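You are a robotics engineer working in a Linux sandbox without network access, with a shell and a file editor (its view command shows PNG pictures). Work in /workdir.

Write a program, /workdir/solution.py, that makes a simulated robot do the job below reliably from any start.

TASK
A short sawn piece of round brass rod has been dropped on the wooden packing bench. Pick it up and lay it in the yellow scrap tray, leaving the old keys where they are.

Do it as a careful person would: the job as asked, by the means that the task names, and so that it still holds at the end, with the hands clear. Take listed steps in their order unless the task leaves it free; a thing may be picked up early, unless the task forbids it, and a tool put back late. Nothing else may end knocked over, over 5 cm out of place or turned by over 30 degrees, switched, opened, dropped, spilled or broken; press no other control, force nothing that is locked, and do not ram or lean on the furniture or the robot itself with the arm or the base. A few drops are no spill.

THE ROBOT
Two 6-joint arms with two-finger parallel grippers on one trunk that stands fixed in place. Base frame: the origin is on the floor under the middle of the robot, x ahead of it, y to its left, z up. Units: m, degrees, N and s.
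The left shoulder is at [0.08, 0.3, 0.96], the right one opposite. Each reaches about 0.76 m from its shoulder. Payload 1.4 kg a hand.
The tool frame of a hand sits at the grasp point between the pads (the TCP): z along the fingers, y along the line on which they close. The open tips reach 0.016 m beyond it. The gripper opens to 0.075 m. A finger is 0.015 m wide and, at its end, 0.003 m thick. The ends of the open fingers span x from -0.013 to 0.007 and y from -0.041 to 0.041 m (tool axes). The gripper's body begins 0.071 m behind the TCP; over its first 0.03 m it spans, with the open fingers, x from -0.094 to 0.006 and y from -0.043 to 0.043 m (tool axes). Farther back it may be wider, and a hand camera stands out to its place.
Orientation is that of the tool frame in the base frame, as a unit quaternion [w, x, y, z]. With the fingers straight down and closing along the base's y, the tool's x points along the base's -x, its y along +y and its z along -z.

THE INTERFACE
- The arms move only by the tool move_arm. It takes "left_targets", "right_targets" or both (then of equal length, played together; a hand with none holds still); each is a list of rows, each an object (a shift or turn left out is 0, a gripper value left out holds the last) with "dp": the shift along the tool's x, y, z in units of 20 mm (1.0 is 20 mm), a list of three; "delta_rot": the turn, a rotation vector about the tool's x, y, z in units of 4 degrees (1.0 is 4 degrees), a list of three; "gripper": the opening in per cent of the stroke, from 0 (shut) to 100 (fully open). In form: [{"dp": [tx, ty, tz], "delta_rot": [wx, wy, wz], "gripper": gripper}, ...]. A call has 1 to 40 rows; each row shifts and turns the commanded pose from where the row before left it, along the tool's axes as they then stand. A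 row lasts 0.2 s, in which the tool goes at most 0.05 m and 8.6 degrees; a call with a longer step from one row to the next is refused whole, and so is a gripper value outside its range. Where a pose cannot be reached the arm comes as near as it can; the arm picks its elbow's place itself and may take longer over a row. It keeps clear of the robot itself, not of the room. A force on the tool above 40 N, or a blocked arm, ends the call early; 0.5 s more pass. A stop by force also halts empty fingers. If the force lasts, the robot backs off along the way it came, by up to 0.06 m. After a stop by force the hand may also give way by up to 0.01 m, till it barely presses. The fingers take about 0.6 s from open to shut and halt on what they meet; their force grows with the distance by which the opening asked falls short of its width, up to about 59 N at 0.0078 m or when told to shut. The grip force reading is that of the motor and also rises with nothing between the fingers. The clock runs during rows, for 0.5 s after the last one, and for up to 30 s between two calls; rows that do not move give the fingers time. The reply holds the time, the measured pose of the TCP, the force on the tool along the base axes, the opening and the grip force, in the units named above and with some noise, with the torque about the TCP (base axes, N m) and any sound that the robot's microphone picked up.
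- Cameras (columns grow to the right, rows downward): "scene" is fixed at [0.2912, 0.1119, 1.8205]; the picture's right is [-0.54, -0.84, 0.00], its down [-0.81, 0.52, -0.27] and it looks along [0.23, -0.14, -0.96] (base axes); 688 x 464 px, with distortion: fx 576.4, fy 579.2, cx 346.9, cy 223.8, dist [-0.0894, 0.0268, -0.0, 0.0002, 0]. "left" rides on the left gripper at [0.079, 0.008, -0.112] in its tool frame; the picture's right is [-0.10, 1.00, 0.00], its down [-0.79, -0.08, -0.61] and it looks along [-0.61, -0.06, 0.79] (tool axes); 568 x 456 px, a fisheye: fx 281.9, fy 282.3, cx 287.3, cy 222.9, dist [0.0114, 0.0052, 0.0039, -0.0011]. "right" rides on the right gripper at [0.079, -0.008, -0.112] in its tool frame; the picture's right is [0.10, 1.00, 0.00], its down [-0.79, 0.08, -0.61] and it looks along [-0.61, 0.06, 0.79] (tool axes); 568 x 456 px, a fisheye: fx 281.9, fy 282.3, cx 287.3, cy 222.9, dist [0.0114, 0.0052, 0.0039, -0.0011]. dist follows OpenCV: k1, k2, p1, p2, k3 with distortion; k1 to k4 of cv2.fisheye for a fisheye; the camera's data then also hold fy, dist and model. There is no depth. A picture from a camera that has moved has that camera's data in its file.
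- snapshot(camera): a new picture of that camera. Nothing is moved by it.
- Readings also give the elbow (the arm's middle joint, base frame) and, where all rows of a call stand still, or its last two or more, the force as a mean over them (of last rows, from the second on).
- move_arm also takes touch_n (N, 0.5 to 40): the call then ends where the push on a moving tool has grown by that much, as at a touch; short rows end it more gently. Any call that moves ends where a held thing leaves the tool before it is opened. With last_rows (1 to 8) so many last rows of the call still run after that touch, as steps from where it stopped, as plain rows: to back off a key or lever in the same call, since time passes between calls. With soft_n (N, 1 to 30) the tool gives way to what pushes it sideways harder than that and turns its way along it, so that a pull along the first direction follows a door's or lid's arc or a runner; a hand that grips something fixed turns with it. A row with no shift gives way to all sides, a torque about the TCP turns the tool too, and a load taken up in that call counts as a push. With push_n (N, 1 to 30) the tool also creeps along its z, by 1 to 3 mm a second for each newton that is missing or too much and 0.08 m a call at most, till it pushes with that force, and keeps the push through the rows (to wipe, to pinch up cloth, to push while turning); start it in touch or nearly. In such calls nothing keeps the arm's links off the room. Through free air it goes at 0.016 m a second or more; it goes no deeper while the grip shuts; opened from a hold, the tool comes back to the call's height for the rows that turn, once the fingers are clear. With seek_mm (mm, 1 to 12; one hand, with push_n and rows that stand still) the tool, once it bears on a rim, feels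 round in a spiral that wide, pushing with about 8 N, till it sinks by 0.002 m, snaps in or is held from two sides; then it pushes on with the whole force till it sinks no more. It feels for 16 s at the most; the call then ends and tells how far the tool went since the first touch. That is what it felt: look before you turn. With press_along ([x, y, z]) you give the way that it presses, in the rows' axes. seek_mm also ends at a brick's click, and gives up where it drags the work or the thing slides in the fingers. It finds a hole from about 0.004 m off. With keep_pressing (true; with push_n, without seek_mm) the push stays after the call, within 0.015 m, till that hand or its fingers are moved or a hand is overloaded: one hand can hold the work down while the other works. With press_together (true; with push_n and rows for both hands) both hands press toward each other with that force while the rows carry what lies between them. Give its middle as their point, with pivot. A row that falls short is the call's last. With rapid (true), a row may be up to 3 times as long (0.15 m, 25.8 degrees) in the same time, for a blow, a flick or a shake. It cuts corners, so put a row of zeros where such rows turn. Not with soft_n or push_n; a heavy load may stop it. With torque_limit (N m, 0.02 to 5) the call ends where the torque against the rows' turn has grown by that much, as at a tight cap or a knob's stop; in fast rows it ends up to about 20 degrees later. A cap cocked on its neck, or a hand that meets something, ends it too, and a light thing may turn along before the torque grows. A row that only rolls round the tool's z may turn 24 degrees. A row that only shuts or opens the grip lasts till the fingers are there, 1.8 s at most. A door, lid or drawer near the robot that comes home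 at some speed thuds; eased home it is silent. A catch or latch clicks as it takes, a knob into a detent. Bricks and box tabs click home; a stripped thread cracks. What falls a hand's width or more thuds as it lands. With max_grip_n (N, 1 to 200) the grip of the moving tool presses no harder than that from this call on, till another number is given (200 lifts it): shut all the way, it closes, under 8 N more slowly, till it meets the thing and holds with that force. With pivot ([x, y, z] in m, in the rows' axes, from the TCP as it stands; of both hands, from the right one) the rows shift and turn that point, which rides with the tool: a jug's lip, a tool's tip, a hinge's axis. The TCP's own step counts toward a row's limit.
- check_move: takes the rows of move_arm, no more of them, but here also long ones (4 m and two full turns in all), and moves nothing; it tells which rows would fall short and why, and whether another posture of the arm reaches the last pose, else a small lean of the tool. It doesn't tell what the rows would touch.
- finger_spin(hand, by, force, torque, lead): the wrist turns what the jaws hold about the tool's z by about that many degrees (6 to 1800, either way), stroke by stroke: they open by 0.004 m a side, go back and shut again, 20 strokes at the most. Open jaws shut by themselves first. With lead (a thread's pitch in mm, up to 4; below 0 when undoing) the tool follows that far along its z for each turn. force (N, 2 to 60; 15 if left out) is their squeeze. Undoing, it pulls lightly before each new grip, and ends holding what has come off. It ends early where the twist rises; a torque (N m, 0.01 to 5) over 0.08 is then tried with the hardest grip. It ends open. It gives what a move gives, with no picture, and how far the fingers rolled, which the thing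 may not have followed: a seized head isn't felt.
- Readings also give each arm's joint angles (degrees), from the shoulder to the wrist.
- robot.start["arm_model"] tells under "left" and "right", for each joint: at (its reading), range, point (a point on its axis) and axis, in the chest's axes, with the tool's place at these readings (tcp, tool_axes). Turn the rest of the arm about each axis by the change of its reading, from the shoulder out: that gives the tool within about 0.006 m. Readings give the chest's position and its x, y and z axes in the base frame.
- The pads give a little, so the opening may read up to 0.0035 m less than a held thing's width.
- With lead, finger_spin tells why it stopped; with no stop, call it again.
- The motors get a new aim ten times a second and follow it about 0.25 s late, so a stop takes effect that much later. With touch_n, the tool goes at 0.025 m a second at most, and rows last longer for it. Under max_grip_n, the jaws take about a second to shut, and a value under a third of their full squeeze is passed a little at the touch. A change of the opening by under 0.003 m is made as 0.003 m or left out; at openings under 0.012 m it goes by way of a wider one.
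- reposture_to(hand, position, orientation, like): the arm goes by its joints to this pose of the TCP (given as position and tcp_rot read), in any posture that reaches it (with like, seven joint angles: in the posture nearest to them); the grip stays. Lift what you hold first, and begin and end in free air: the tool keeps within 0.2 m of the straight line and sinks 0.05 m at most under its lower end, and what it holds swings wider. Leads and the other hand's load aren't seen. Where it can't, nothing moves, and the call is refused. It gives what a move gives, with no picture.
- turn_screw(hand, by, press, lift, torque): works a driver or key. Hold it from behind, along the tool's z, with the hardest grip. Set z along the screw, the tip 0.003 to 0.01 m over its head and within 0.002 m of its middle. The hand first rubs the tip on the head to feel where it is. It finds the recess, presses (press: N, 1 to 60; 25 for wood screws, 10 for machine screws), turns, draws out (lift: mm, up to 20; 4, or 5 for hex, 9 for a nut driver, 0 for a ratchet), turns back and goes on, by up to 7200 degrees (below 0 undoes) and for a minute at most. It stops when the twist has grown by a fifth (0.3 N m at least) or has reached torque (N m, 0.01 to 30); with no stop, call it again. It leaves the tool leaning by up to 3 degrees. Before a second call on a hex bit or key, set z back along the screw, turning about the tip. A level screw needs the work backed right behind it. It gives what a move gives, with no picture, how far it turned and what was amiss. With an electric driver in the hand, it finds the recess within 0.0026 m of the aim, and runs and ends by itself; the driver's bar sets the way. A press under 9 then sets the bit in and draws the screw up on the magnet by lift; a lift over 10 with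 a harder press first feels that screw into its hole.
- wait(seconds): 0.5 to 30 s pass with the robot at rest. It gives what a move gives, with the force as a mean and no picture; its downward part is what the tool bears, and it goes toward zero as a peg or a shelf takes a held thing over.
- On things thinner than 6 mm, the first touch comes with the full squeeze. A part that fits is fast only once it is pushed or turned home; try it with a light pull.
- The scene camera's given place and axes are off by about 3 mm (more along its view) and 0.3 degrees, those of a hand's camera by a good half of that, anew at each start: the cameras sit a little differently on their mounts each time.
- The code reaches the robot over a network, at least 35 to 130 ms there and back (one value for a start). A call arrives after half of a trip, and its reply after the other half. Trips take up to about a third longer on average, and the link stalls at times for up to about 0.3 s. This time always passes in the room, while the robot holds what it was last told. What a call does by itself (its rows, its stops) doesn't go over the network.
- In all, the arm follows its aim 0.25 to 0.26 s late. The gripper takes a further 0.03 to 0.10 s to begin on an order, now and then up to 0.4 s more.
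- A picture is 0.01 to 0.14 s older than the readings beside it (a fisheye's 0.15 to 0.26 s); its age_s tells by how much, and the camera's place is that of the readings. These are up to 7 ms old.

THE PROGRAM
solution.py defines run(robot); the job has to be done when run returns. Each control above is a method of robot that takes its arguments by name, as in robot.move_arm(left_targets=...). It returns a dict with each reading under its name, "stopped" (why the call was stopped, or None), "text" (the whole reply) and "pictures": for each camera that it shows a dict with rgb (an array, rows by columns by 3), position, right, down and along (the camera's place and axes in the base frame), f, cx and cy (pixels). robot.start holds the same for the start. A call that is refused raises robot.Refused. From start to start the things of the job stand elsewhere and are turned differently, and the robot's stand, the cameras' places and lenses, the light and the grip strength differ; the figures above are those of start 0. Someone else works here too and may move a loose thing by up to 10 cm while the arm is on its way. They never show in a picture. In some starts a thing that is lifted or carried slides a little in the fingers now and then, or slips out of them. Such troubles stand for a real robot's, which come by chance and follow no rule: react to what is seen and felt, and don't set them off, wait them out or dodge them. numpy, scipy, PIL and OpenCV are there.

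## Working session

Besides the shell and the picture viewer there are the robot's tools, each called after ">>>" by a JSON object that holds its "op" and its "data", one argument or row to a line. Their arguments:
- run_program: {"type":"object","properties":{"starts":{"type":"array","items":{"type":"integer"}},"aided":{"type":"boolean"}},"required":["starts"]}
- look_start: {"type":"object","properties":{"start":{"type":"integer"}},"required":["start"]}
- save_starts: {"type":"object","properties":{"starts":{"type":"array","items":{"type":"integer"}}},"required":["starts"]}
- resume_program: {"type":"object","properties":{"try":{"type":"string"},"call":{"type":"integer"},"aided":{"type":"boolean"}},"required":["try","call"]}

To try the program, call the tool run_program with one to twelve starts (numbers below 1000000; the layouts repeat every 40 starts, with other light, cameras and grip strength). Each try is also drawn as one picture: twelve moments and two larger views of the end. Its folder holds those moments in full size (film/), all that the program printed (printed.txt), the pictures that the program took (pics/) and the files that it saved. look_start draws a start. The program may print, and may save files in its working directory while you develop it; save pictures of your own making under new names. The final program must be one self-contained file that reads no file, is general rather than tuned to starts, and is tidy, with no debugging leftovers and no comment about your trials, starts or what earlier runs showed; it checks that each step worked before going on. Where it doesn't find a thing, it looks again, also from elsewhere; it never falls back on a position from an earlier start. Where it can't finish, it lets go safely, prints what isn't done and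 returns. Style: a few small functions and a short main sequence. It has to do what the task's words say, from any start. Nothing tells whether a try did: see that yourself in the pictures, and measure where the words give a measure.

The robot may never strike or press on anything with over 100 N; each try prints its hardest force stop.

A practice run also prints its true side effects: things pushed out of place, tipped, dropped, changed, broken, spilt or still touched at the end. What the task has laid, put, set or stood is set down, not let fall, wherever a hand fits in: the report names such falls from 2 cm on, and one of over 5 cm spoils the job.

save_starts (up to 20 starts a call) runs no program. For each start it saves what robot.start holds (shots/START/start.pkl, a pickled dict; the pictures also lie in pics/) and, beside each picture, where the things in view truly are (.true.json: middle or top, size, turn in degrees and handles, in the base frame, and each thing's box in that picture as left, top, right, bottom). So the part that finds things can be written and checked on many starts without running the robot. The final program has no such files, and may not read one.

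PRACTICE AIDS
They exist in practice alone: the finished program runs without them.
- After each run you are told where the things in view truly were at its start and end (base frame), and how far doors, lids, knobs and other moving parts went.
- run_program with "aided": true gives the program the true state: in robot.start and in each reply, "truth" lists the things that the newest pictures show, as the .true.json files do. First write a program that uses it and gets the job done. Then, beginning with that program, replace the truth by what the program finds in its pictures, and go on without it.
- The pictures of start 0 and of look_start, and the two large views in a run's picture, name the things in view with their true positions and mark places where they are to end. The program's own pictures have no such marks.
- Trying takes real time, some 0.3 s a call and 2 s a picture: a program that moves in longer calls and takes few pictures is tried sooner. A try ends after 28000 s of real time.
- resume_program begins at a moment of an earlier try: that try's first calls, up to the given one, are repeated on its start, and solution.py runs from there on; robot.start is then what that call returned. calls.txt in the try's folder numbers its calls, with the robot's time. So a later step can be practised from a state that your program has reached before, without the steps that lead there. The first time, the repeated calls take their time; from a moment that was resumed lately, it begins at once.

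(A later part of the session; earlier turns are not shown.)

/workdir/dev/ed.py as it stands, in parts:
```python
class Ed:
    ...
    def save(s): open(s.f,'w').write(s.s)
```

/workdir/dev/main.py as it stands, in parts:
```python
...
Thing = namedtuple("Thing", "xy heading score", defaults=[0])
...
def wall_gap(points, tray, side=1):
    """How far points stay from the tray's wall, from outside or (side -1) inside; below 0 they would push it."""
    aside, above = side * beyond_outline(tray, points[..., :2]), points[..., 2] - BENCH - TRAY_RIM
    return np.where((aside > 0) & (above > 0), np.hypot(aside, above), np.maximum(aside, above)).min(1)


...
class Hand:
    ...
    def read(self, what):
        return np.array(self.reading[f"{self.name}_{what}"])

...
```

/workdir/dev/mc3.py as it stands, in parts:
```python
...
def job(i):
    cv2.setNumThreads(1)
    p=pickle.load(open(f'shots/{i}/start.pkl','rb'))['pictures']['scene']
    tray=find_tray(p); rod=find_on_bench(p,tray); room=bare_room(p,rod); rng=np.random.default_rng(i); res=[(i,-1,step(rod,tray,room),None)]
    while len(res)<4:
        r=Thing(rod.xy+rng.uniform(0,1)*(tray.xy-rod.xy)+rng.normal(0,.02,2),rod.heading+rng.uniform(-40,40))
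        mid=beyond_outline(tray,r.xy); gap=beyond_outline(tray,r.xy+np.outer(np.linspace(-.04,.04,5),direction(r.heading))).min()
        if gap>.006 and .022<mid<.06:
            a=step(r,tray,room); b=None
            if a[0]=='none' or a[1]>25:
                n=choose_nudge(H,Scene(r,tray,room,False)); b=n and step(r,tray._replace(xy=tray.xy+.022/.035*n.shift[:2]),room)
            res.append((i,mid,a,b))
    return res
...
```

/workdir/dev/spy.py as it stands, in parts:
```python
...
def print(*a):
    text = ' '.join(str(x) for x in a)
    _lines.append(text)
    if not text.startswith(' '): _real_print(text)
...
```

View /workdir/dev/o40.png

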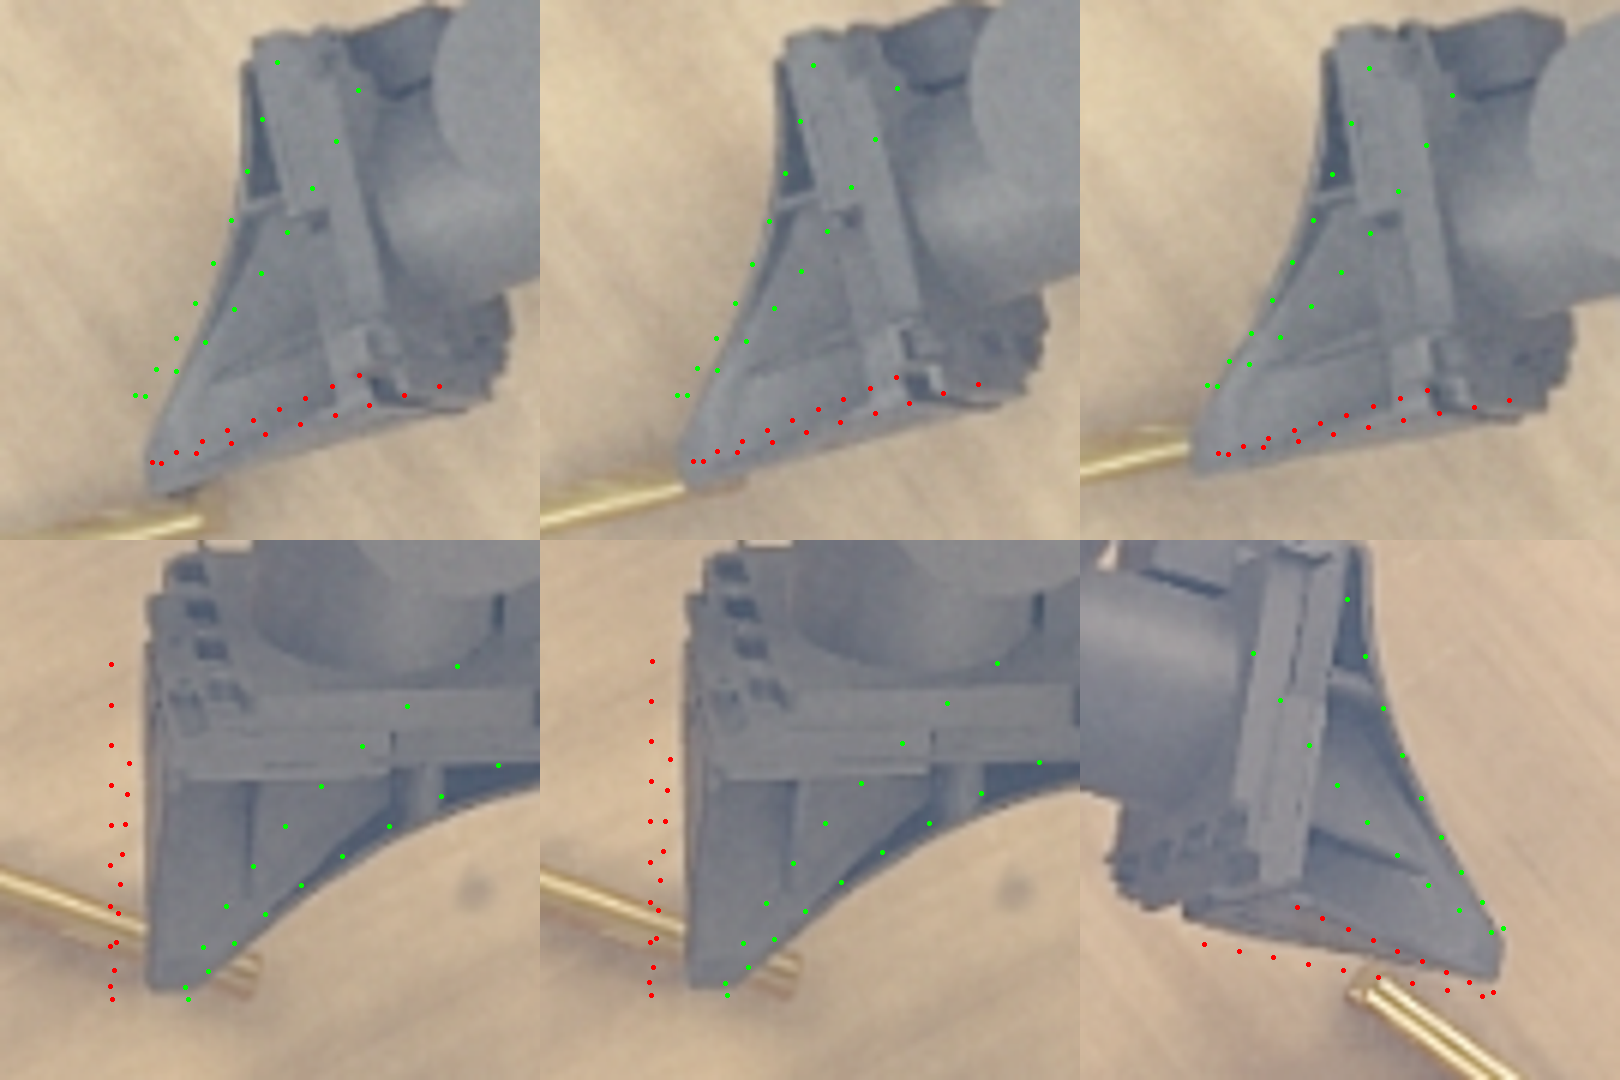

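```bash
cd /workdir && cp dev/main.py dev/main_v16.py && OMP_NUM_THREADS=1 python3 dev/mc.py 0 > /tmp/mc_before.txt; python3 - <<'E'
import sys
sys.path.insert(0,'dev'); from ed import Ed; e=Ed()
e.rep('''    """Points at the fingertips, along the fingers' outer edges, and under the gripper's body and camera."""
    fingers = [(x, side * (opening / 2 + 0.003 + 0.025 * k), 0.016 - 0.072 * k)
               for k in np.linspace(0, 1, 9) for side in (-1, 1) for x in (-0.011, 0.007)]
''','''    """Points at the fingertips, along the fingers' flaring edges, and under the gripper's body and camera."""
    fingers = [(x, side * (opening / 2 + 0.003 + 0.025 * k), 0.016 - 0.072 * k)
               for k in np.linspace(0, 1, 9) for side in (-1, 1) for x in (-0.011 - 0.03 * k - 0.035 * k ** 2, 0.007)]
''')
e.save()
E
OMP_NUM_THREADS=1 python3 dev/mc.py 0 > /tmp/mc_after.txt; diff /tmp/mc_before.txt /tmp/mc_after.txt | cut -c1-200; tail -2 /tmp/mc_after.txt
```

```text
15,16c15,16
< 14 gap-1000 [0.614 0.212] 25  | L 0.0 a35 b0 g1 s0 w70 > [0.56 0.08] EDGE111 TRAY57 10.4 b-15 | R 0.6 a40 b0 g-4 s10 w70 > T 5.1 b-30
< 15 gap-1000 [0.647 0.219] 120  | L 1.2 a35 b8 g12 s0 w70 > T 9.5 b45
---
> 14 gap-1000 [0.614 0.212] 25  | L 0.0 a35 b0 g1 s0 w70 > T 8.6 b45
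> 15 gap-1000 [0.647 0.219] 120  | L 1.4 a35 b8 g12 s10 w70 > T 9.1 b45
26,27c26,27
< 25 gap-1000 [0.635 0.133] 160  | L 0.5 a40 b0 g-1 s10 w70 > T 9.2 b0
< 26 gap-1000 [0.518 0.264] 25  | L 0.1 a40 b0 g0 s0 w70 > [0.55 0.09] EDGE103 TRAY58 7.8 b0 | R 0.7 a40 b0 g-5 s10 w70 > T 0.1 b0
---
> 25 gap-1000 [0.635 0.133] 160  | L 0.2 a35 b0 g3 s0 w70 > T 8.5 b-45
> 26 gap-1000 [0.518 0.264] 25  | L 0.1 a40 b0 g0 s0 w70 > [0.55 0.09] EDGE103 TRAY58 7.8 b0 | R 0.6 a40 b0 g0 s10 w70 > T 0.1 b0
32c32
< 31 gap-1000 [0.647 0.078] 75  | L 8.8 a40 b12 g39 s0 w70 > [0.61 0.  ] EDGE109 TRAY69 9.3 b-15 | R 3.3 a40 b4 g-9 s10 w70 > T 0.7 b0
---
> 31 gap-1000 [0.647 0.078] 75  | L 8.8 a40 b12 g39 s0 w70 > [0.61 0.  ] EDGE109 TRAY69 9.3 b-15 | R 2.7 a40 b8 g-14 s10 w70 > T 0.7 b0
38c38
< 37 gap-1000 [0.631 0.107] 55  | L 2.9 a40 b-8 g-28 s0 w70 > [ 0.57 -0.  ] EDGE119 TRAY84 14.5 b-15 | R 0.0 a35 b0 g0 s0 w70 > T 9.9 b45
---
> 37 gap-1000 [0.631 0.107] 55  | L 2.9 a40 b-8 g-28 s0 w70 > [ 0.57 -0.  ] EDGE119 TRAY84 14.5 b-15 | R 1.1 a30 b0 g0 s10 w70 > T 10.2 b45
40,41c40,41
< 39 gap-1000 [0.661 0.056] 50  | L 8.4 a45 b-8 g-42 s0 w70 > [0.56 0.06] EDGE110 TRAY45 8.2 b0 | R 2.1 a40 b4 g-9 s10 w70 > T 0.1 b0
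< edges [89, 92, 97, 99, 103, 109, 110, 111, 111, 112, 112, 119] 12
---
> 39 gap-1000 [0.661 0.056] 50  | L 8.4 a45 b-8 g-42 s0 w70 > [0.56 0.06] EDGE110 TRAY45 8.2 b0 | R 1.1 a40 b4 g-4 s0 w70 > T 0.1 b0
> edges [89, 92, 97, 99, 103, 109, 110, 111, 112, 112, 119] 11
edges [89, 92, 97, 99, 103, 109, 110, 111, 112, 112, 119] 11
40 40 draws 6
```

```bash
cd /workdir && sed -i 's/choose_nudge(H,Scene(r,tray,room,False))/choose_nudge(H,Scene(r,tray,room,False),[])/' dev/mc3.py && OMP_NUM_THREADS=1 timeout 560 python3 dev/mc3.py 0.022
```

```text
starts Counter({'grip': 34, 'draw': 6}) near Counter({'grip': 102, 'draw': 17, 'none': 1})
0 mid-1000 draw 1.0 after nudge None
0 mid57 draw 5.6 after nudge None
5 mid-1000 draw 10.0 after nudge None
5 mid50 draw 13.2 after nudge None
5 mid44 draw 10.1 after nudge None
5 mid42 draw 20.5 after nudge None
7 mid31 draw 3.2 after nudge None
7 mid23 none 0.0 after nudge ('draw', 14.0)
8 mid31 draw 1.0 after nudge None
9 mid-1000 draw 0.1 after nudge None
13 mid-1000 draw 0.9 after nudge None
13 mid44 draw 0.2 after nudge None
13 mid44 draw 0.2 after nudge None
18 mid41 draw 0.1 after nudge None
18 mid23 grip 32.5 after nudge ('draw', 2.6)
27 mid-1000 draw 0.4 after nudge None
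27 mid50 draw 0.2 after nudge None
28 mid45 draw 2.5 after nudge None
29 mid-1000 draw 0.4 after nudge None
29 mid60 draw 0.2 after nudge None
29 mid46 draw 0.5 after nudge None
29 mid53 draw 0.3 after nudge None
37 mid48 draw 0.1 after nudge None
37 mid54 draw 2.1 after nudge None
37 mid38 draw 1.2 after nudge None
```

```bash
cd /workdir && diff dev/main_v16.py dev/main.py; cat > dev/t42.py <<'E'
import sys
from main import *
import main_v16 as old
for name,pose,tray in (('1538 bad',[0.685,-0.0264,0.9012,-142.2,0,59],Thing(np.array([0.632,-0.114]),117)),
                       ('1538 bad planned',[0.6937,-0.0197,0.9012,-142.2,0,59],Thing(np.array([0.632,-0.114]),117)),
                       ('1487 bad',[0.6616,-0.0093,0.9039,-136.7,0,47],Thing(np.array([0.626,-0.08]),141)),
                       ('1538 good',[0.6757,-0.0097,0.9012,42.8,0,-59],Thing(np.array([0.57,-0.026]),123))):
    p=np.array([pose]); o=[]
    for hp in (old.hand_points,hand_points):
        t,f,b=hp(p,0); o.append((round(1e3*wall_gap(f,tray)[0]),round(1e3*wall_gap(b,tray)[0])))
    print(name,'finger/body gap mm, old and new:',o)
E
OMP_NUM_THREADS=1 python3 dev/t42.py; cut -c1-170 /tmp/mc_after.txt
```

```text
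264c264
<     """Points at the fingertips, along the fingers' outer edges, and under the gripper's body and camera."""
---
>     """Points at the fingertips, along the fingers' flaring edges, and under the gripper's body and camera."""
266c266
<                for k in np.linspace(0, 1, 9) for side in (-1, 1) for x in (-0.011, 0.007)]
---
>                for k in np.linspace(0, 1, 9) for side in (-1, 1) for x in (-0.011 - 0.03 * k - 0.035 * k ** 2, 0.007)]
1538 bad finger/body gap mm, old and new: [(15, 43), (-3, 43)]
1538 bad planned finger/body gap mm, old and new: [(24, 45), (4, 45)]
1487 bad finger/body gap mm, old and new: [(10, 30), (-4, 30)]
1538 good finger/body gap mm, old and new: [(25, 22), (25, 22)]
0 gap-1000 [0.73  0.084] 135  | DRAW L 1.0 b56 d0.505 tip [30. -3.] | L 0.7 a40 b0 g7 s10 w70 > T 2.0 b15
1 gap-1000 [0.517 0.154] 35  | R 2.2 a40 b8 g0 s10 w70 > T 4.4 b-15
2 gap-1000 [0.592 0.301] 35  | L 0.6 a20 b-8 g0 s0 w70 > T 1.9 b30
3 gap-1000 [0.598 0.003] 125  | R 6.6 a40 b8 g44 s0 w70 > T 1.4 b15
4 gap-1000 [0.516 0.226] 125  | L 0.0 a30 b0 g0 s0 w70 > T 0.0 b0
5 gap-1000 [0.806 0.091] 160  | DRAW L 10.0 b68 d0.505 tip [-10.   1.] | L 10.2 a45 b20 g-5 s20 w70 > [ 0.6  -0.04] EDGE97 TRAY67 16.3 b-15 | R 0.2 a35 b4 g0 s0 w70 > T 7
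6 gap-1000 [0.535 0.036] 135  | R 2.1 a40 b4 g30 s0 w70 > T 0.1 b0
7 gap-1000 [0.697 0.158] 155  | L 3.4 a45 b0 g2 s20 w70 > T 5.3 b0
8 gap-1000 [0.626 0.108] 10  | L 4.0 a35 b-4 g-13 s0 w45 > T 2.4 b30
9 gap-1000 [0.674 0.088] 70  | DRAW L 0.1 b-47 d0.491 tip [30. -3.] | L 4.9 a35 b-16 g-23 s0 w70 > T 2.4 b-30
10 gap-1000 [0.594 0.174] 10  | L 0.0 a30 b0 g1 s0 w70 > [0.56 0.04] EDGE112 TRAY70 6.2 b-15 | R 0.2 a40 b0 g-9 s0 w70 > T 0.1 b0
11 gap-1000 [0.527 0.109] 145  | L 0.0 a30 b0 g-2 s0 w70 > [0.54 0.02] EDGE92 TRAY67 4.0 b-15 | R 0.3 a35 b0 g10 s0 w70 > T 0.0 b0
12 gap-1000 [0.641 0.183] 160  | L 0.0 a35 b0 g-1 s0 w70 > T 0.2 b15
13 gap-1000 [0.745 0.159] 10  | DRAW L 0.9 b56 d0.500 tip [30. -3.] | L 0.2 a40 b0 g-5 s0 w70 > [0.6  0.06] EDGE99 TRAY74 12.2 b-15 | R 3.8 a40 b-12 g15 s10 w70 > T 0.9 b
14 gap-1000 [0.614 0.212] 25  | L 0.0 a35 b0 g1 s0 w70 > T 8.6 b45
15 gap-1000 [0.647 0.219] 120  | L 1.4 a35 b8 g12 s10 w70 > T 9.1 b45
16 gap-1000 [0.491 0.072] 170  | R 0.2 a35 b4 g5 s0 w70 > T 0.2 b15
17 gap-1000 [0.694 0.185] 100  | L 6.7 a45 b4 g44 s0 w70 > T 1.7 b0
18 gap-1000 [0.655 0.113] 20  | L 1.2 a40 b-4 g-12 s10 w70 > [0.56 0.04] EDGE111 TRAY84 10.5 b0 | R 0.1 a40 b0 g0 s0 w70 > T 6.7 b0
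19 gap-1000 [0.522 0.084] 90  | R 0.9 a40 b-4 g-10 s10 w70 > T 2.8 b-15
20 gap-1000 [0.487 0.157] 55  | L 0.2 a10 b-4 g6 s0 w70 > T 0.8 b15
21 gap-1000 [0.466 0.6  ] 85  | L 0.0 a20 b0 g1 s0 w70 > T 0.0 b0
22 gap-1000 [0.498 0.076] 110  | R 2.1 a35 b-8 g-19 s10 w70 > T 0.1 b0
23 gap-1000 [0.641 0.294] 100  | L 2.8 a35 b12 g19 s0 w70 > T 2.5 b30
24 gap-1000 [0.579 0.244] 120  | L 0.0 a30 b0 g-1 s0 w70 > [0.56 0.06] EDGE112 TRAY78 8.0 b-15 | R 0.3 a40 b0 g-9 s0 w70 > T 0.3 b0
25 gap-1000 [0.635 0.133] 160  | L 0.2 a35 b0 g3 s0 w70 > T 8.5 b-45
26 gap-1000 [0.518 0.264] 25  | L 0.1 a40 b0 g0 s0 w70 > [0.55 0.09] EDGE103 TRAY58 7.8 b0 | R 0.6 a40 b0 g0 s10 w70 > T 0.1 b0
27 gap-1000 [ 0.67  -0.012] 45  | DRAW L 0.4 b-53 d0.500 tip [30.  0.] | R 2.4 a40 b0 g-18 s0 w70 > T 0.1 b0
28 gap-1000 [0.674 0.22 ] 145  | L 0.6 a40 b0 g7 s10 w70 > T 1.1 b15
29 gap-1000 [0.697 0.047] 35  | DRAW L 0.4 b53 d0.500 tip [30.  0.] | R 5.0 a45 b0 g0 s20 w70 > T 3.1 b0
30 gap-1000 [0.694 0.133] 20  | L 4.5 a40 b-20 g0 s10 w70 > T 5.2 b-30
31 gap-1000 [0.647 0.078] 75  | L 8.8 a40 b12 g39 s0 w70 > [0.61 0.  ] EDGE109 TRAY69 9.3 b-15 | R 2.7 a40 b8 g-14 s10 w70 > T 0.7 b0
32 gap-1000 [0.51  0.181] 130  | L 0.0 a35 b0 g0 s0 w70 > T 0.3 b-15
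33 gap-1000 [0.682 0.19 ] 5  | L 0.9 a40 b-4 g-5 s10 w70 > T 5.3 b-30
34 gap-1000 [0.572 0.273] 125  | L 0.0 a35 b0 g2 s0 w70 > T 0.0 b0
35 gap-1000 [0.546 0.112] 165  | R 4.4 a40 b16 g10 s10 w70 > T 2.7 b15
36 gap-1000 [0.602 0.135] 50  | L 0.5 a40 b-4 g-11 s0 w70 > [ 0.54 -0.04] EDGE89 TRAY91 14.0 b-15 | R 0.4 a35 b0 g0 s10 w70 > T 7.6 b-30
37 gap-1000 [0.631 0.107] 55  | L 2.9 a40 b-8 g-28 s0 w70 > [ 0.57 -0.  ] EDGE119 TRAY84 14.5 b-15 | R 1.1 a30 b0 g0 s10 w70 > T 10.2 b45
38 gap-1000 [0.636 0.034] 35  | R 3.8 a45 b0 g-4 s10 w70 > T 1.8 b0
39 gap-1000 [0.661 0.056] 50  | L 8.4 a45 b-8 g-42 s0 w70 > [0.56 0.06] EDGE110 TRAY45 8.2 b0 | R 1.1 a40 b4 g-4 s0 w70 > T 0.1 b0
edges [89, 92, 97, 99, 103, 109, 110, 111, 112, 112, 119] 11
40 40 draws 6
```

```bash
cd /workdir && awk '!/travel\./ || /TRAY/' runs/039_start1549/log.txt | cut -c1-200 | head -70; cat runs/039_start1549/printed.txt | tail -20 | cut -c1-250
```

```text
   1.4 l travel.1.0       [0.3945, 0.3008, 0.9758] e[-2.  1. -4.] F[-2.  0. -3.] w0.0749 g0  ROD [0.69, 0.045, 0.886] y32.0 t0 TRAY [0.589, -0.117] y-162.0
      snap 0 scene  ROD [0.69, 0.045, 0.886] y32.0 t0
   survey Thing(xy=array([0.6888, 0.0457]), heading=30, score=np.float32(0.13986462)) Thing(xy=array([ 0.588, -0.12 ]), heading=18, score=0)
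   draw left 0.26023650315668234 [  0.7052   0.039    0.9033  67.979    0.     -50.    ] [-0.1096  0.0443  0.      0.      0.      0.    ] 0
      snap 1 left  ROD [0.69, 0.045, 0.886] y32.0 t0
   sideways [ 0.0017 -0.0046  0.      0.      0.      0.    ] 0.17508672 [  0.7052   0.039    0.9033  67.979    0.     -50.    ]
      snap 2 scene  ROD [0.69, 0.045, 0.886] y32.0 t0
  18.7 l sink.0.6         [0.7052, 0.041, 0.9275] e[-0.  2.  4.] F[-8.  4. -0.] w0.0000 g39  ROD [0.69, 0.045, 0.886] y32.0 t0
  19.9 l sink.0.4         [0.7057, 0.0406, 0.9089] e[0. 2. 3.] F[ 2. -0.  1.] w0.0000 g40  ROD [0.69, 0.045, 0.886] y32.0 t0
  21.1 l sink.0.6         [0.7069, 0.0401, 0.8975] e[ 2.  1. 11.] F[1. 1. 2.] w0.0000 g40  ROD [0.69, 0.045, 0.886] y32.0 t0
  22.1 l sink.2.2         [0.7101, 0.039, 0.895] e[ 5. -0. 20.] F[ 4. -1.  2.] w0.0000 g39  ROD [0.693, 0.044, 0.886] y32.0 t0
  23.1 l sink.2.3         [0.7101, 0.0387, 0.8943] e[ 5. -0. 21.] F[-9.  4.  3.] w0.0000 g39  ROD [0.693, 0.044, 0.886] y32.0 t0
  26.7 l draw_nearer.4.5  [0.6102, 0.0773, 0.8935] e[15. -6. 20.] F[ 8. -3.  1.] w0.0000 g39  ROD [0.591, 0.08, 0.886] y33.0 t0
      snap 3 scene  ROD [0.578, 0.084, 0.886] y32.0 t0
   survey Thing(xy=array([0.577 , 0.0842]), heading=35, score=np.float32(0.15646912)) Thing(xy=array([ 0.588, -0.12 ]), heading=18, score=0)
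   grip right 2.4 [ 0.5602  0.0743  0.8973 31.6149 40.      4.    ] 0.01 0.07
      snap 4 right  ROD [0.578, 0.084, 0.886] y32.0 t0
   sideways [-0.0026  0.0034  0.      0.      0.      0.    ] 0.16101274 [ 0.5602  0.0743  0.8997 31.6149 40.      4.    ]
      snap 5 scene  ROD [0.578, 0.084, 0.886] y32.0 t0
  45.4 r pick_up.0.3      [0.545, 0.0657, 0.9496] e[-1. -3.  5.] F[-6. -5. -2.] w0.0700 g0  ROD [0.578, 0.084, 0.886] y32.0 t0
  46.6 r sink.0.4         [0.5536, 0.073, 0.9267] e[-0. -2.  7.] F[-1. -1.  1.] w0.0700 g0  ROD [0.578, 0.084, 0.886] y32.0 t0
  47.9 r sink.0.6         [0.5586, 0.0767, 0.9138] e[ 1. -1.  9.] F[-7. -7.  1.] w0.0700 g0  ROD [0.578, 0.084, 0.886] y32.0 t0
  48.9 r sink.0.8         [0.5607, 0.0773, 0.9047] e[ 3. -0. 13.] F[4. 4. 5.] w0.0700 g0  ROD [0.578, 0.084, 0.886] y32.0 t0
  49.9 r sink.1.3         [0.5608, 0.0771, 0.9042] e[ 3. -1. 22.] F[5. 5. 8.] w0.0700 g0  ROD [0.578, 0.084, 0.886] y32.0 t0
  52.6 r shut.2.5         [0.5651, 0.079, 0.9018] e[ 7.  1. 21.] F[-6. -4.  1.] w0.0112 g56  ROD [0.583, 0.084, 0.887] y28.0 t4
  55.9 r lift.0.6         [0.5443, 0.0594, 0.9594] e[-1.  3. -2.] F[ 0. -1.  1.] w0.0000 g43 stopped in row 11 (right hand): the held thing left the tool; the commanded pose is now the measured one RO
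Setback: a move of the right arm ended early (stopped in row 11 (right hand): the held thing left the tool; the commanded pose is now the measured one).
      snap 6 scene  ROD [0.501, 0.18, 0.006] y-55.0 t179
   survey None Thing(xy=array([ 0.588, -0.12 ]), heading=18, score=0)
      snap 7 scene  ROD [0.501, 0.18, 0.006] y-55.0 t179
   survey None Thing(xy=array([ 0.588, -0.12 ]), heading=18, score=0)
      snap 8 left  ROD [0.501, 0.18, 0.006] y-55.0 t179
   survey None Thing(xy=array([ 0.588, -0.12 ]), heading=18, score=0)
      snap 9 scene  ROD [0.501, 0.18, 0.006] y-55.0 t179
   survey None Thing(xy=array([ 0.588, -0.12 ]), heading=18, score=0)
      snap 10 left  ROD [0.501, 0.18, 0.006] y-55.0 t179
   survey None Thing(xy=array([ 0.588, -0.12 ]), heading=18, score=0)
      snap 11 scene  ROD [0.501, 0.18, 0.006] y-55.0 t179
   survey None Thing(xy=array([ 0.588, -0.12 ]), heading=18, score=0)
      snap 12 left  ROD [0.501, 0.18, 0.006] y-55.0 t179
   survey None Thing(xy=array([ 0.588, -0.12 ]), heading=18, score=0)
      snap 13 scene  ROD [0.501, 0.18, 0.006] y-55.0 t179
   survey None Thing(xy=array([ 0.588, -0.12 ]), heading=18, score=0)
      snap 14 right  ROD [0.501, 0.18, 0.006] y-55.0 t179
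   survey None Thing(xy=array([ 0.588, -0.12 ]), heading=18, score=0)
      snap 15 scene  ROD [0.501, 0.18, 0.006] y-55.0 t179
   survey None Thing(xy=array([ 0.588, -0.12 ]), heading=18, score=0)
      snap 16 right  ROD [0.501, 0.18, 0.006] y-55.0 t179
   survey None Thing(xy=array([ 0.588, -0.12 ]), heading=18, score=0)
      snap 17 scene  ROD [0.501, 0.18, 0.006] y-55.0 t179
   survey None Thing(xy=array([ 0.588, -0.12 ]), heading=18, score=0)
      snap 18 right  ROD [0.501, 0.18, 0.006] y-55.0 t179
   survey Thing(xy=array([ 0.3943, -0.0317]), heading=95, score=np.float32(0.057457965)) Thing(xy=array([ 0.588, -0.12 ]), heading=18, score=0)
   grip right 7.1 [ 0.3948 -0.0382  0.8974 93.7503 30.      0.    ] 0 0.07
      snap 19 right  ROD [0.501, 0.18, 0.006] y-55.0 t179
   sideways None 0.045 [ 0.3948 -0.0382  0.8974 93.7503 30.      0.    ]
      snap 20 scene  ROD [0.501, 0.18, 0.006] y-55.0 t179
Setback: the rod is no longer where it was.
      snap 21 scene  ROD [0.501, 0.18, 0.006] y-55.0 t179
   survey None Thing(xy=array([ 0.588, -0.12 ]), heading=18, score=0)
      snap 22 scene  ROD [0.501, 0.18, 0.006] y-55.0 t179
   survey None Thing(xy=array([ 0.588, -0.12 ]), heading=18, score=0)
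      snap 23 left  ROD [0.501, 0.18, 0.006] y-55.0 t179
   survey None Thing(xy=array([ 0.588, -0.12 ]), heading=18, score=0)
      snap 24 scene  ROD [0.501, 0.18, 0.006] y-55.0 t179
   survey None Thing(xy=array([ 0.588, -0.12 ]), heading=18, score=0)
      snap 25 left  ROD [0.501, 0.18, 0.006] y-55.0 t179
   survey None Thing(xy=array([ 0.588, -0.12 ]), heading=18, score=0)
      snap 26 scene  ROD [0.501, 0.18, 0.006] y-55.0 t179
   survey None Thing(xy=array([ 0.588, -0.12 ]), heading=18, score=0)
Setback: a move of the right arm ended early (stopped in row 11 (right hand): the held thing left the tool; the commanded pose is now the measured one).
Setback: the rod is no longer where it was.
Setback: the right hand missed the rod or caught something else with it.
Giving up: the rod is no longer to be seen.
Not done: the rod has not been seen lying in the yellow tray.
```

```bash
cd /workdir && cat dev/main.py dev/e11.py dev/spy.py > solution.py && python3 -c "import ast;ast.parse(open('solution.py').read())" && echo ok
```

```text
ok
```

>>> {"op": "run_program", "data": {
  "starts": [1567,1578,1589,1588,1597,1568,1618,1607,1574,1585],
  "aided": true
}}

```text
start 1567: the program ran to its end; ended at 103 s after 59 calls; force stops 0; side effects: none; picture: runs/040_start1567/film.png
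truly, at the start (base frame, m): plug follower middle [0.701, 0.157, 0.886], turned 156.0 degrees; brass scrap tray top [0.62, -0.082, 0.883], turned -42.0 degrees; shop rag middle [0.652, -0.451, 0.881], its own corners [[0.5, -0.335, 0.881], [0.533, -0.593, 0.881], [0.794, -0.563, 0.881], [0.762, -0.306, 0.883]], 100% lying open; brass scrap tray middle [0.62, -0.082, 0.895], turned -42.0 degrees; polishing cloth middle [0.6, 0.551, 0.881], its own corners [[0.448, 0.627, 0.881], [0.449, 0.623, 0.883], [0.749, 0.623, 0.883], [0.749, 0.624, 0.881]], 52% lying open; old key middle [0.77, -0.249, 0.881], turned -76.0 degrees; old key middle [0.82, -0.229, 0.881], turned -65.0 degrees; old key middle [0.83, 0.331, 0.881], turned -100.0 degrees
truly, at the end (base frame, m): plug follower middle [0.611, -0.09, 0.889], turned 138.0 degrees; brass scrap tray top [0.622, -0.084, 0.883], turned -42.0 degrees; shop rag middle [0.652, -0.451, 0.881], its own corners [[0.5, -0.335, 0.881], [0.533, -0.593, 0.881], [0.794, -0.563, 0.881], [0.762, -0.306, 0.883]], 100% lying open; brass scrap tray middle [0.622, -0.084, 0.895], turned -42.0 degrees; polishing cloth middle [0.6, 0.551, 0.881], its own corners [[0.448, 0.627, 0.881], [0.449, 0.623, 0.883], [0.749, 0.623, 0.883], [0.749, 0.624, 0.881]], 52% lying open
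Setback: STAGED gap 0.011 twist 0 -> (0.046, np.float64(0.886)).
Done: the rod lies in the yellow tray.

start 1578: the program ran to its end; ended at 154 s after 87 calls; force stops 0; side effects: none; picture: runs/040_start1578/film.png
truly, at the start (base frame, m): plug follower middle [0.654, 0.113, 0.886], turned -159.0 degrees; brass scrap tray top [0.651, -0.093, 0.883], turned 116.0 degrees; shop rag middle [0.652, -0.451, 0.881], its own corners [[0.5, -0.335, 0.881], [0.533, -0.593, 0.881], [0.794, -0.563, 0.881], [0.762, -0.306, 0.883]], 100% lying open; polishing cloth middle [0.6, 0.551, 0.881], its own corners [[0.448, 0.627, 0.881], [0.449, 0.623, 0.883], [0.749, 0.623, 0.883], [0.749, 0.624, 0.881]], 52% lying open; brass scrap tray middle [0.651, -0.093, 0.895], turned 116.0 degrees; old key middle [0.77, -0.249, 0.881], turned -76.0 degrees; old key middle [0.82, -0.229, 0.881], turned -65.0 degrees
truly, at the end (base frame, m): plug follower middle [0.651, -0.092, 0.889], turned -150.0 degrees; brass scrap tray top [0.657, -0.098, 0.883], turned 118.0 degrees; shop rag middle [0.652, -0.451, 0.881], its own corners [[0.5, -0.335, 0.881], [0.533, -0.593, 0.881], [0.794, -0.563, 0.881], [0.762, -0.306, 0.883]], 100% lying open; polishing cloth middle [0.6, 0.551, 0.881], its own corners [[0.448, 0.627, 0.881], [0.449, 0.623, 0.883], [0.749, 0.623, 0.883], [0.749, 0.624, 0.881]], 52% lying open; brass scrap tray middle [0.657, -0.098, 0.895], turned 118.0 degrees
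Setback: the left hand missed the rod or caught something else with it.
Setback: a move of the left arm ended early (stopped in row 7 (left hand): the held thing left the tool; the commanded pose is now the measured one).
Setback: a move of the left arm ended early (stopped in row 1 (left hand): the held thing left the tool; the commanded pose is now the measured one).
Setback: STAGED gap 0.01 twist 0 -> (0.0402, np.float64(0.886)).
Done: the rod lies in the yellow tray.

start 1589: the program ran to its end; ended at 143 s after 78 calls; force stops 0; side effects: none; picture: runs/040_start1589/film.png
truly, at the start (base frame, m): plug follower middle [0.69, 0.045, 0.886], turned 32.0 degrees; brass scrap tray top [0.589, -0.117, 0.883], turned -162.0 degrees; brass scrap tray middle [0.589, -0.117, 0.895], turned -162.0 degrees; polishing cloth middle [0.65, 0.501, 0.881], its own corners [[0.498, 0.577, 0.881], [0.499, 0.573, 0.883], [0.799, 0.573, 0.883], [0.799, 0.574, 0.881]], 52% lying open; shop rag middle [0.702, -0.501, 0.881], its own corners [[0.55, -0.385, 0.881], [0.583, -0.643, 0.881], [0.844, -0.613, 0.881], [0.812, -0.356, 0.883]], 100% lying open; old key middle [0.777, 0.281, 0.881], turned -100.0 degrees; old key middle [0.82, -0.299, 0.881], turned -76.0 degrees; old key middle [0.827, 0.301, 0.881], turned -108.0 degrees
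truly, at the end (base frame, m): plug follower middle [0.606, -0.152, 0.889], turned 18.0 degrees; brass scrap tray top [0.602, -0.146, 0.883], turned -160.0 degrees; brass scrap tray middle [0.602, -0.146, 0.895], turned -160.0 degrees; polishing cloth middle [0.65, 0.501, 0.881], its own corners [[0.498, 0.577, 0.881], [0.499, 0.573, 0.883], [0.799, 0.573, 0.883], [0.799, 0.574, 0.881]], 52% lying open; shop rag middle [0.702, -0.501, 0.881], its own corners [[0.55, -0.385, 0.881], [0.583, -0.643, 0.881], [0.844, -0.613, 0.881], [0.812, -0.356, 0.883]], 100% lying open
Setback: STAGED gap 0.011 twist 0 -> (0.0076, np.float64(0.886)).
Setback: a move of the right arm ended early (stopped in row 10 (right hand): the held thing left the tool; the commanded pose is now the measured one).
Done: the rod lies in the yellow tray.

start 1588: the program ran to its end; ended at 248 s after 145 calls; force stops 0; side effects: none; picture: runs/040_start1588/film.png
truly, at the start (base frame, m): plug follower middle [0.68, 0.213, 0.886], turned 148.0 degrees; brass scrap tray top [0.655, 0.041, 0.883], turned -53.0 degrees; shop rag middle [0.652, -0.401, 0.881], its own corners [[0.5, -0.285, 0.881], [0.533, -0.543, 0.881], [0.794, -0.513, 0.881], [0.762, -0.256, 0.883]], 100% lying open; old key middle [0.74, 0.381, 0.881], turned -100.0 degrees; brass scrap tray middle [0.655, 0.041, 0.895], turned -53.0 degrees; polishing cloth middle [0.6, 0.601, 0.881], its own corners [[0.448, 0.677, 0.881], [0.449, 0.673, 0.883], [0.749, 0.673, 0.883], [0.749, 0.674, 0.881]], 52% lying open; old key middle [0.77, -0.199, 0.881], turned -76.0 degrees; old key middle [0.79, 0.401, 0.881], turned -108.0 degrees; old key middle [0.82, -0.179, 0.881], turned -65.0 degrees
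truly, at the end (base frame, m): plug follower middle [0.65, 0.03, 0.889], turned 128.0 degrees; brass scrap tray top [0.641, 0.021, 0.883], turned -51.0 degrees; shop rag middle [0.652, -0.401, 0.881], its own corners [[0.5, -0.285, 0.881], [0.533, -0.543, 0.881], [0.794, -0.513, 0.881], [0.762, -0.256, 0.883]], 100% lying open; polishing cloth middle [0.6, 0.601, 0.881], its own corners [[0.448, 0.677, 0.881], [0.449, 0.673, 0.883], [0.749, 0.673, 0.883], [0.749, 0.674, 0.881]], 52% lying open; brass scrap tray middle [0.641, 0.021, 0.895], turned -51.0 degrees; old key middle [0.74, 0.381, 0.881], turned -100.0 degrees
Setback: the rod is no longer where it was.
Setback: a move of the left arm ended early (stopped in row 7 (left hand): the held thing left the tool; the commanded pose is now the measured one).
Setback: STAGED gap 0.012 twist 40 -> (0.0141, np.float64(0.886)).
Setback: a move of the left arm ended early (stopped in row 11 (left hand): the held thing left the tool; the commanded pose is now the measured one).
Setback: a move of the left arm ended early (stopped in row 10 (left hand): the held thing left the tool; the commanded pose is now the measured one).
Done: the rod lies in the yellow tray.

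start 1597: the program ran to its end; ended at 159 s after 88 calls; force stops 0; side effects: none; picture: runs/040_start1597/film.png
truly, at the start (base frame, m): plug follower middle [0.631, 0.102, 0.886], turned -126.0 degrees; brass scrap tray top [0.711, -0.111, 0.883], turned -164.0 degrees; polishing cloth middle [0.6, 0.501, 0.881], its own corners [[0.448, 0.577, 0.881], [0.449, 0.573, 0.883], [0.749, 0.573, 0.883], [0.749, 0.574, 0.881]], 52% lying open; shop rag middle [0.652, -0.501, 0.881], its own corners [[0.5, -0.385, 0.881], [0.533, -0.643, 0.881], [0.794, -0.613, 0.881], [0.762, -0.356, 0.883]], 100% lying open; brass scrap tray middle [0.711, -0.111, 0.895], turned -164.0 degrees; old key middle [0.77, -0.299, 0.881], turned -76.0 degrees; old key middle [0.77, 0.24, 0.881], turned -100.0 degrees; old key middle [0.82, -0.279, 0.881], turned -65.0 degrees; old key middle [0.82, 0.26, 0.881], turned -108.0 degrees
truly, at the end (base frame, m): plug follower middle [0.714, -0.125, 0.889], turned -164.0 degrees; brass scrap tray top [0.716, -0.132, 0.883], turned -160.0 degrees; polishing cloth middle [0.6, 0.501, 0.881], its own corners [[0.448, 0.577, 0.881], [0.449, 0.573, 0.883], [0.749, 0.573, 0.883], [0.749, 0.574, 0.881]], 52% lying open; shop rag middle [0.652, -0.501, 0.881], its own corners [[0.5, -0.385, 0.881], [0.533, -0.643, 0.881], [0.794, -0.613, 0.881], [0.762, -0.356, 0.883]], 100% lying open; brass scrap tray middle [0.716, -0.132, 0.895], turned -160.0 degrees
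Setback: STAGED gap 0.011 twist 0 -> (0.0111, np.float64(0.886)).
Done: the rod lies in the yellow tray.

start 1568: the program ran to its end; ended at 106 s after 58 calls; force stops 0; side effects: none; picture: runs/040_start1568/film.png
truly, at the start (base frame, m): plug follower middle [0.625, 0.103, 0.886], turned -170.0 degrees; brass scrap tray top [0.591, -0.023, 0.883], turned -97.0 degrees; polishing cloth middle [0.6, 0.501, 0.881], its own corners [[0.448, 0.577, 0.881], [0.449, 0.573, 0.883], [0.749, 0.573, 0.883], [0.749, 0.574, 0.881]], 52% lying open; shop rag middle [0.652, -0.501, 0.881], its own corners [[0.5, -0.385, 0.881], [0.533, -0.643, 0.881], [0.794, -0.613, 0.881], [0.762, -0.356, 0.883]], 100% lying open; brass scrap tray middle [0.591, -0.023, 0.895], turned -97.0 degrees; old key middle [0.77, -0.299, 0.881], turned -76.0 degrees; old key middle [0.82, -0.279, 0.881], turned -65.0 degrees; old key middle [0.818, 0.281, 0.881], turned -100.0 degrees
truly, at the end (base frame, m): plug follower middle [0.621, -0.028, 0.889], turned 81.0 degrees; brass scrap tray top [0.59, -0.026, 0.883], turned -96.0 degrees; polishing cloth middle [0.6, 0.501, 0.881], its own corners [[0.448, 0.577, 0.881], [0.449, 0.573, 0.883], [0.749, 0.573, 0.883], [0.749, 0.574, 0.881]], 52% lying open; brass scrap tray middle [0.59, -0.026, 0.895], turned -96.0 degrees; shop rag middle [0.652, -0.501, 0.881], its own corners [[0.5, -0.385, 0.881], [0.533, -0.643, 0.881], [0.794, -0.613, 0.881], [0.762, -0.356, 0.883]], 100% lying open
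Setback: a move of the left arm ended early (stopped in row 8 (left hand): the held thing left the tool; the commanded pose is now the measured one).
Setback: STAGED gap 0.009 twist 0 -> (0.0516, np.float64(0.886)).
Done: the rod lies in the yellow tray.

start 1618: the program ran to its end; ended at 107 s after 57 calls; force stops 0; side effects: none; picture: runs/040_start1618/film.png
truly, at the start (base frame, m): plug follower middle [0.654, 0.113, 0.886], turned -159.0 degrees; brass scrap tray top [0.651, -0.093, 0.883], turned 116.0 degrees; shop rag middle [0.652, -0.451, 0.881], its own corners [[0.5, -0.335, 0.881], [0.533, -0.593, 0.881], [0.794, -0.563, 0.881], [0.762, -0.306, 0.883]], 100% lying open; polishing cloth middle [0.6, 0.551, 0.881], its own corners [[0.448, 0.627, 0.881], [0.449, 0.623, 0.883], [0.749, 0.623, 0.883], [0.749, 0.624, 0.881]], 52% lying open; brass scrap tray middle [0.651, -0.093, 0.895], turned 116.0 degrees; old key middle [0.77, -0.249, 0.881], turned -76.0 degrees; old key middle [0.82, -0.229, 0.881], turned -65.0 degrees
truly, at the end (base frame, m): plug follower middle [0.667, -0.098, 0.889], turned 118.0 degrees; brass scrap tray top [0.658, -0.094, 0.883], turned 117.0 degrees; shop rag middle [0.652, -0.451, 0.881], its own corners [[0.5, -0.335, 0.881], [0.533, -0.593, 0.881], [0.794, -0.563, 0.881], [0.762, -0.306, 0.883]], 100% lying open; polishing cloth middle [0.6, 0.551, 0.881], its own corners [[0.448, 0.627, 0.881], [0.449, 0.623, 0.883], [0.749, 0.623, 0.883], [0.749, 0.624, 0.881]], 52% lying open; brass scrap tray middle [0.658, -0.094, 0.895], turned 117.0 degrees
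Setback: a move of the left arm ended early (stopped in row 8 (left hand): the held thing left the tool; the commanded pose is now the measured one).
Setback: STAGED gap 0.011 twist 0 -> (0.0247, np.float64(0.886)).
Done: the rod lies in the yellow tray.

start 1607: the program ran to its end; ended at 931 s after 558 calls; force stops 0; side effects: none; picture: runs/040_start1607/film.png
truly, at the start (base frame, m): plug follower middle [0.701, 0.157, 0.886], turned 156.0 degrees; brass scrap tray top [0.62, -0.082, 0.883], turned -42.0 degrees; shop rag middle [0.652, -0.451, 0.881], its own corners [[0.5, -0.335, 0.881], [0.533, -0.593, 0.881], [0.794, -0.563, 0.881], [0.762, -0.306, 0.883]], 100% lying open; brass scrap tray middle [0.62, -0.082, 0.895], turned -42.0 degrees; polishing cloth middle [0.6, 0.551, 0.881], its own corners [[0.448, 0.627, 0.881], [0.449, 0.623, 0.883], [0.749, 0.623, 0.883], [0.749, 0.624, 0.881]], 52% lying open; old key middle [0.77, -0.249, 0.881], turned -76.0 degrees; old key middle [0.82, -0.229, 0.881], turned -65.0 degrees; old key middle [0.83, 0.331, 0.881], turned -100.0 degrees
truly, at the end (base frame, m): plug follower middle [0.649, -0.022, 0.886], turned 138.0 degrees; brass scrap tray top [0.642, -0.102, 0.883], turned -42.0 degrees; shop rag middle [0.652, -0.451, 0.881], its own corners [[0.5, -0.335, 0.881], [0.533, -0.593, 0.881], [0.794, -0.563, 0.881], [0.762, -0.306, 0.883]], 100% lying open; brass scrap tray middle [0.642, -0.102, 0.895], turned -42.0 degrees; polishing cloth middle [0.6, 0.551, 0.881], its own corners [[0.448, 0.627, 0.881], [0.449, 0.623, 0.883], [0.749, 0.623, 0.883], [0.749, 0.624, 0.881]], 52% lying open
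Setback: STAGED gap 0.009 twist 0 -> (0.009, np.float64(0.886)).
Setback: the rod is no longer where it was.
Setback: the left hand missed the rod or caught something else with it.
Setback: the left hand missed the rod or caught something else with it.
Setback: the left hand missed the rod or caught something else with it.
Setback: the rod is no longer where it was.
Setback: the rod is no longer where it was.
Setback: the left hand missed the rod or caught something else with it.
Setback: the left hand missed the rod or caught something else with it.
Setback: the left hand missed the rod or caught something else with it.
Setback: the left hand missed the rod or caught something else with it.
Setback: the left hand missed the rod or caught something else with it.
Setback: the left hand missed the rod or caught something else with it.
Setback: the left hand missed the rod or caught something else with it.
Setback: the rod is no longer where it was.
Setback: the rod is no longer where it was.
Setback: the left hand missed the rod or caught something else with it.
Setback: the left hand missed the rod or caught something else with it.
Not done: the rod has not been seen lying in the yellow tray.

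start 1574: the program ran to its end; ended at 151 s after 90 calls; force stops 0; side effects: none; picture: runs/040_start1574/film.png
truly, at the start (base frame, m): plug follower middle [0.614, 0.21, 0.886], turned -151.0 degrees; brass scrap tray top [0.648, -0.063, 0.883], turned 87.0 degrees; shop rag middle [0.652, -0.401, 0.881], its own corners [[0.5, -0.285, 0.881], [0.533, -0.543, 0.881], [0.794, -0.513, 0.881], [0.762, -0.256, 0.883]], 100% lying open; brass scrap tray middle [0.648, -0.063, 0.895], turned 87.0 degrees; polishing cloth middle [0.6, 0.601, 0.881], its own corners [[0.448, 0.677, 0.881], [0.449, 0.673, 0.883], [0.749, 0.673, 0.883], [0.749, 0.674, 0.881]], 52% lying open; old key middle [0.77, -0.199, 0.881], turned -76.0 degrees; old key middle [0.82, -0.179, 0.881], turned -65.0 degrees
truly, at the end (base frame, m): plug follower middle [0.664, -0.065, 0.889], turned -93.0 degrees; brass scrap tray top [0.646, -0.063, 0.883], turned 87.0 degrees; shop rag middle [0.652, -0.401, 0.881], its own corners [[0.5, -0.285, 0.881], [0.533, -0.543, 0.881], [0.794, -0.513, 0.881], [0.762, -0.256, 0.883]], 100% lying open; brass scrap tray middle [0.646, -0.063, 0.895], turned 87.0 degrees; polishing cloth middle [0.6, 0.601, 0.881], its own corners [[0.448, 0.677, 0.881], [0.449, 0.673, 0.883], [0.749, 0.673, 0.883], [0.749, 0.674, 0.881]], 52% lying open
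Setback: the left hand missed the rod or caught something else with it.
Setback: STAGED gap 0.01 twist 0 -> (0.0588, np.float64(0.886)).
RESYNC left 59.1
RESYNC left 72.6
RESYNC left 89.7
Done: the rod lies in the yellow tray.

start 1585: the program ran to its end; ended at 109 s after 61 calls; force stops 0; side effects: none; picture: runs/040_start1585/film.png
truly, at the start (base frame, m): plug follower middle [0.633, 0.135, 0.886], turned -21.0 degrees; brass scrap tray top [0.568, -0.082, 0.883], turned 48.0 degrees; brass scrap tray middle [0.568, -0.082, 0.895], turned 48.0 degrees; shop rag middle [0.702, -0.451, 0.881], its own corners [[0.55, -0.335, 0.881], [0.583, -0.593, 0.881], [0.844, -0.563, 0.881], [0.812, -0.306, 0.883]], 100% lying open; polishing cloth middle [0.65, 0.551, 0.881], its own corners [[0.498, 0.627, 0.881], [0.499, 0.623, 0.883], [0.799, 0.623, 0.883], [0.799, 0.624, 0.881]], 52% lying open; old key middle [0.82, -0.249, 0.881], turned -76.0 degrees; old key middle [0.82, 0.417, 0.881], turned -100.0 degrees
truly, at the end (base frame, m): plug follower middle [0.557, -0.099, 0.889], turned -40.0 degrees; brass scrap tray top [0.553, -0.104, 0.883], turned 49.0 degrees; brass scrap tray middle [0.553, -0.104, 0.895], turned 49.0 degrees; shop rag middle [0.702, -0.451, 0.881], its own corners [[0.55, -0.335, 0.881], [0.583, -0.593, 0.881], [0.844, -0.563, 0.881], [0.812, -0.306, 0.883]], 100% lying open; polishing cloth middle [0.65, 0.551, 0.881], its own corners [[0.498, 0.627, 0.881], [0.499, 0.623, 0.883], [0.799, 0.623, 0.883], [0.799, 0.624, 0.881]], 52% lying open
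Setback: the rod is no longer where it was.
Setback: STAGED gap 0.009 twist 0 -> (0.0149, np.float64(0.886)).
Done: the rod lies in the yellow tray.
```

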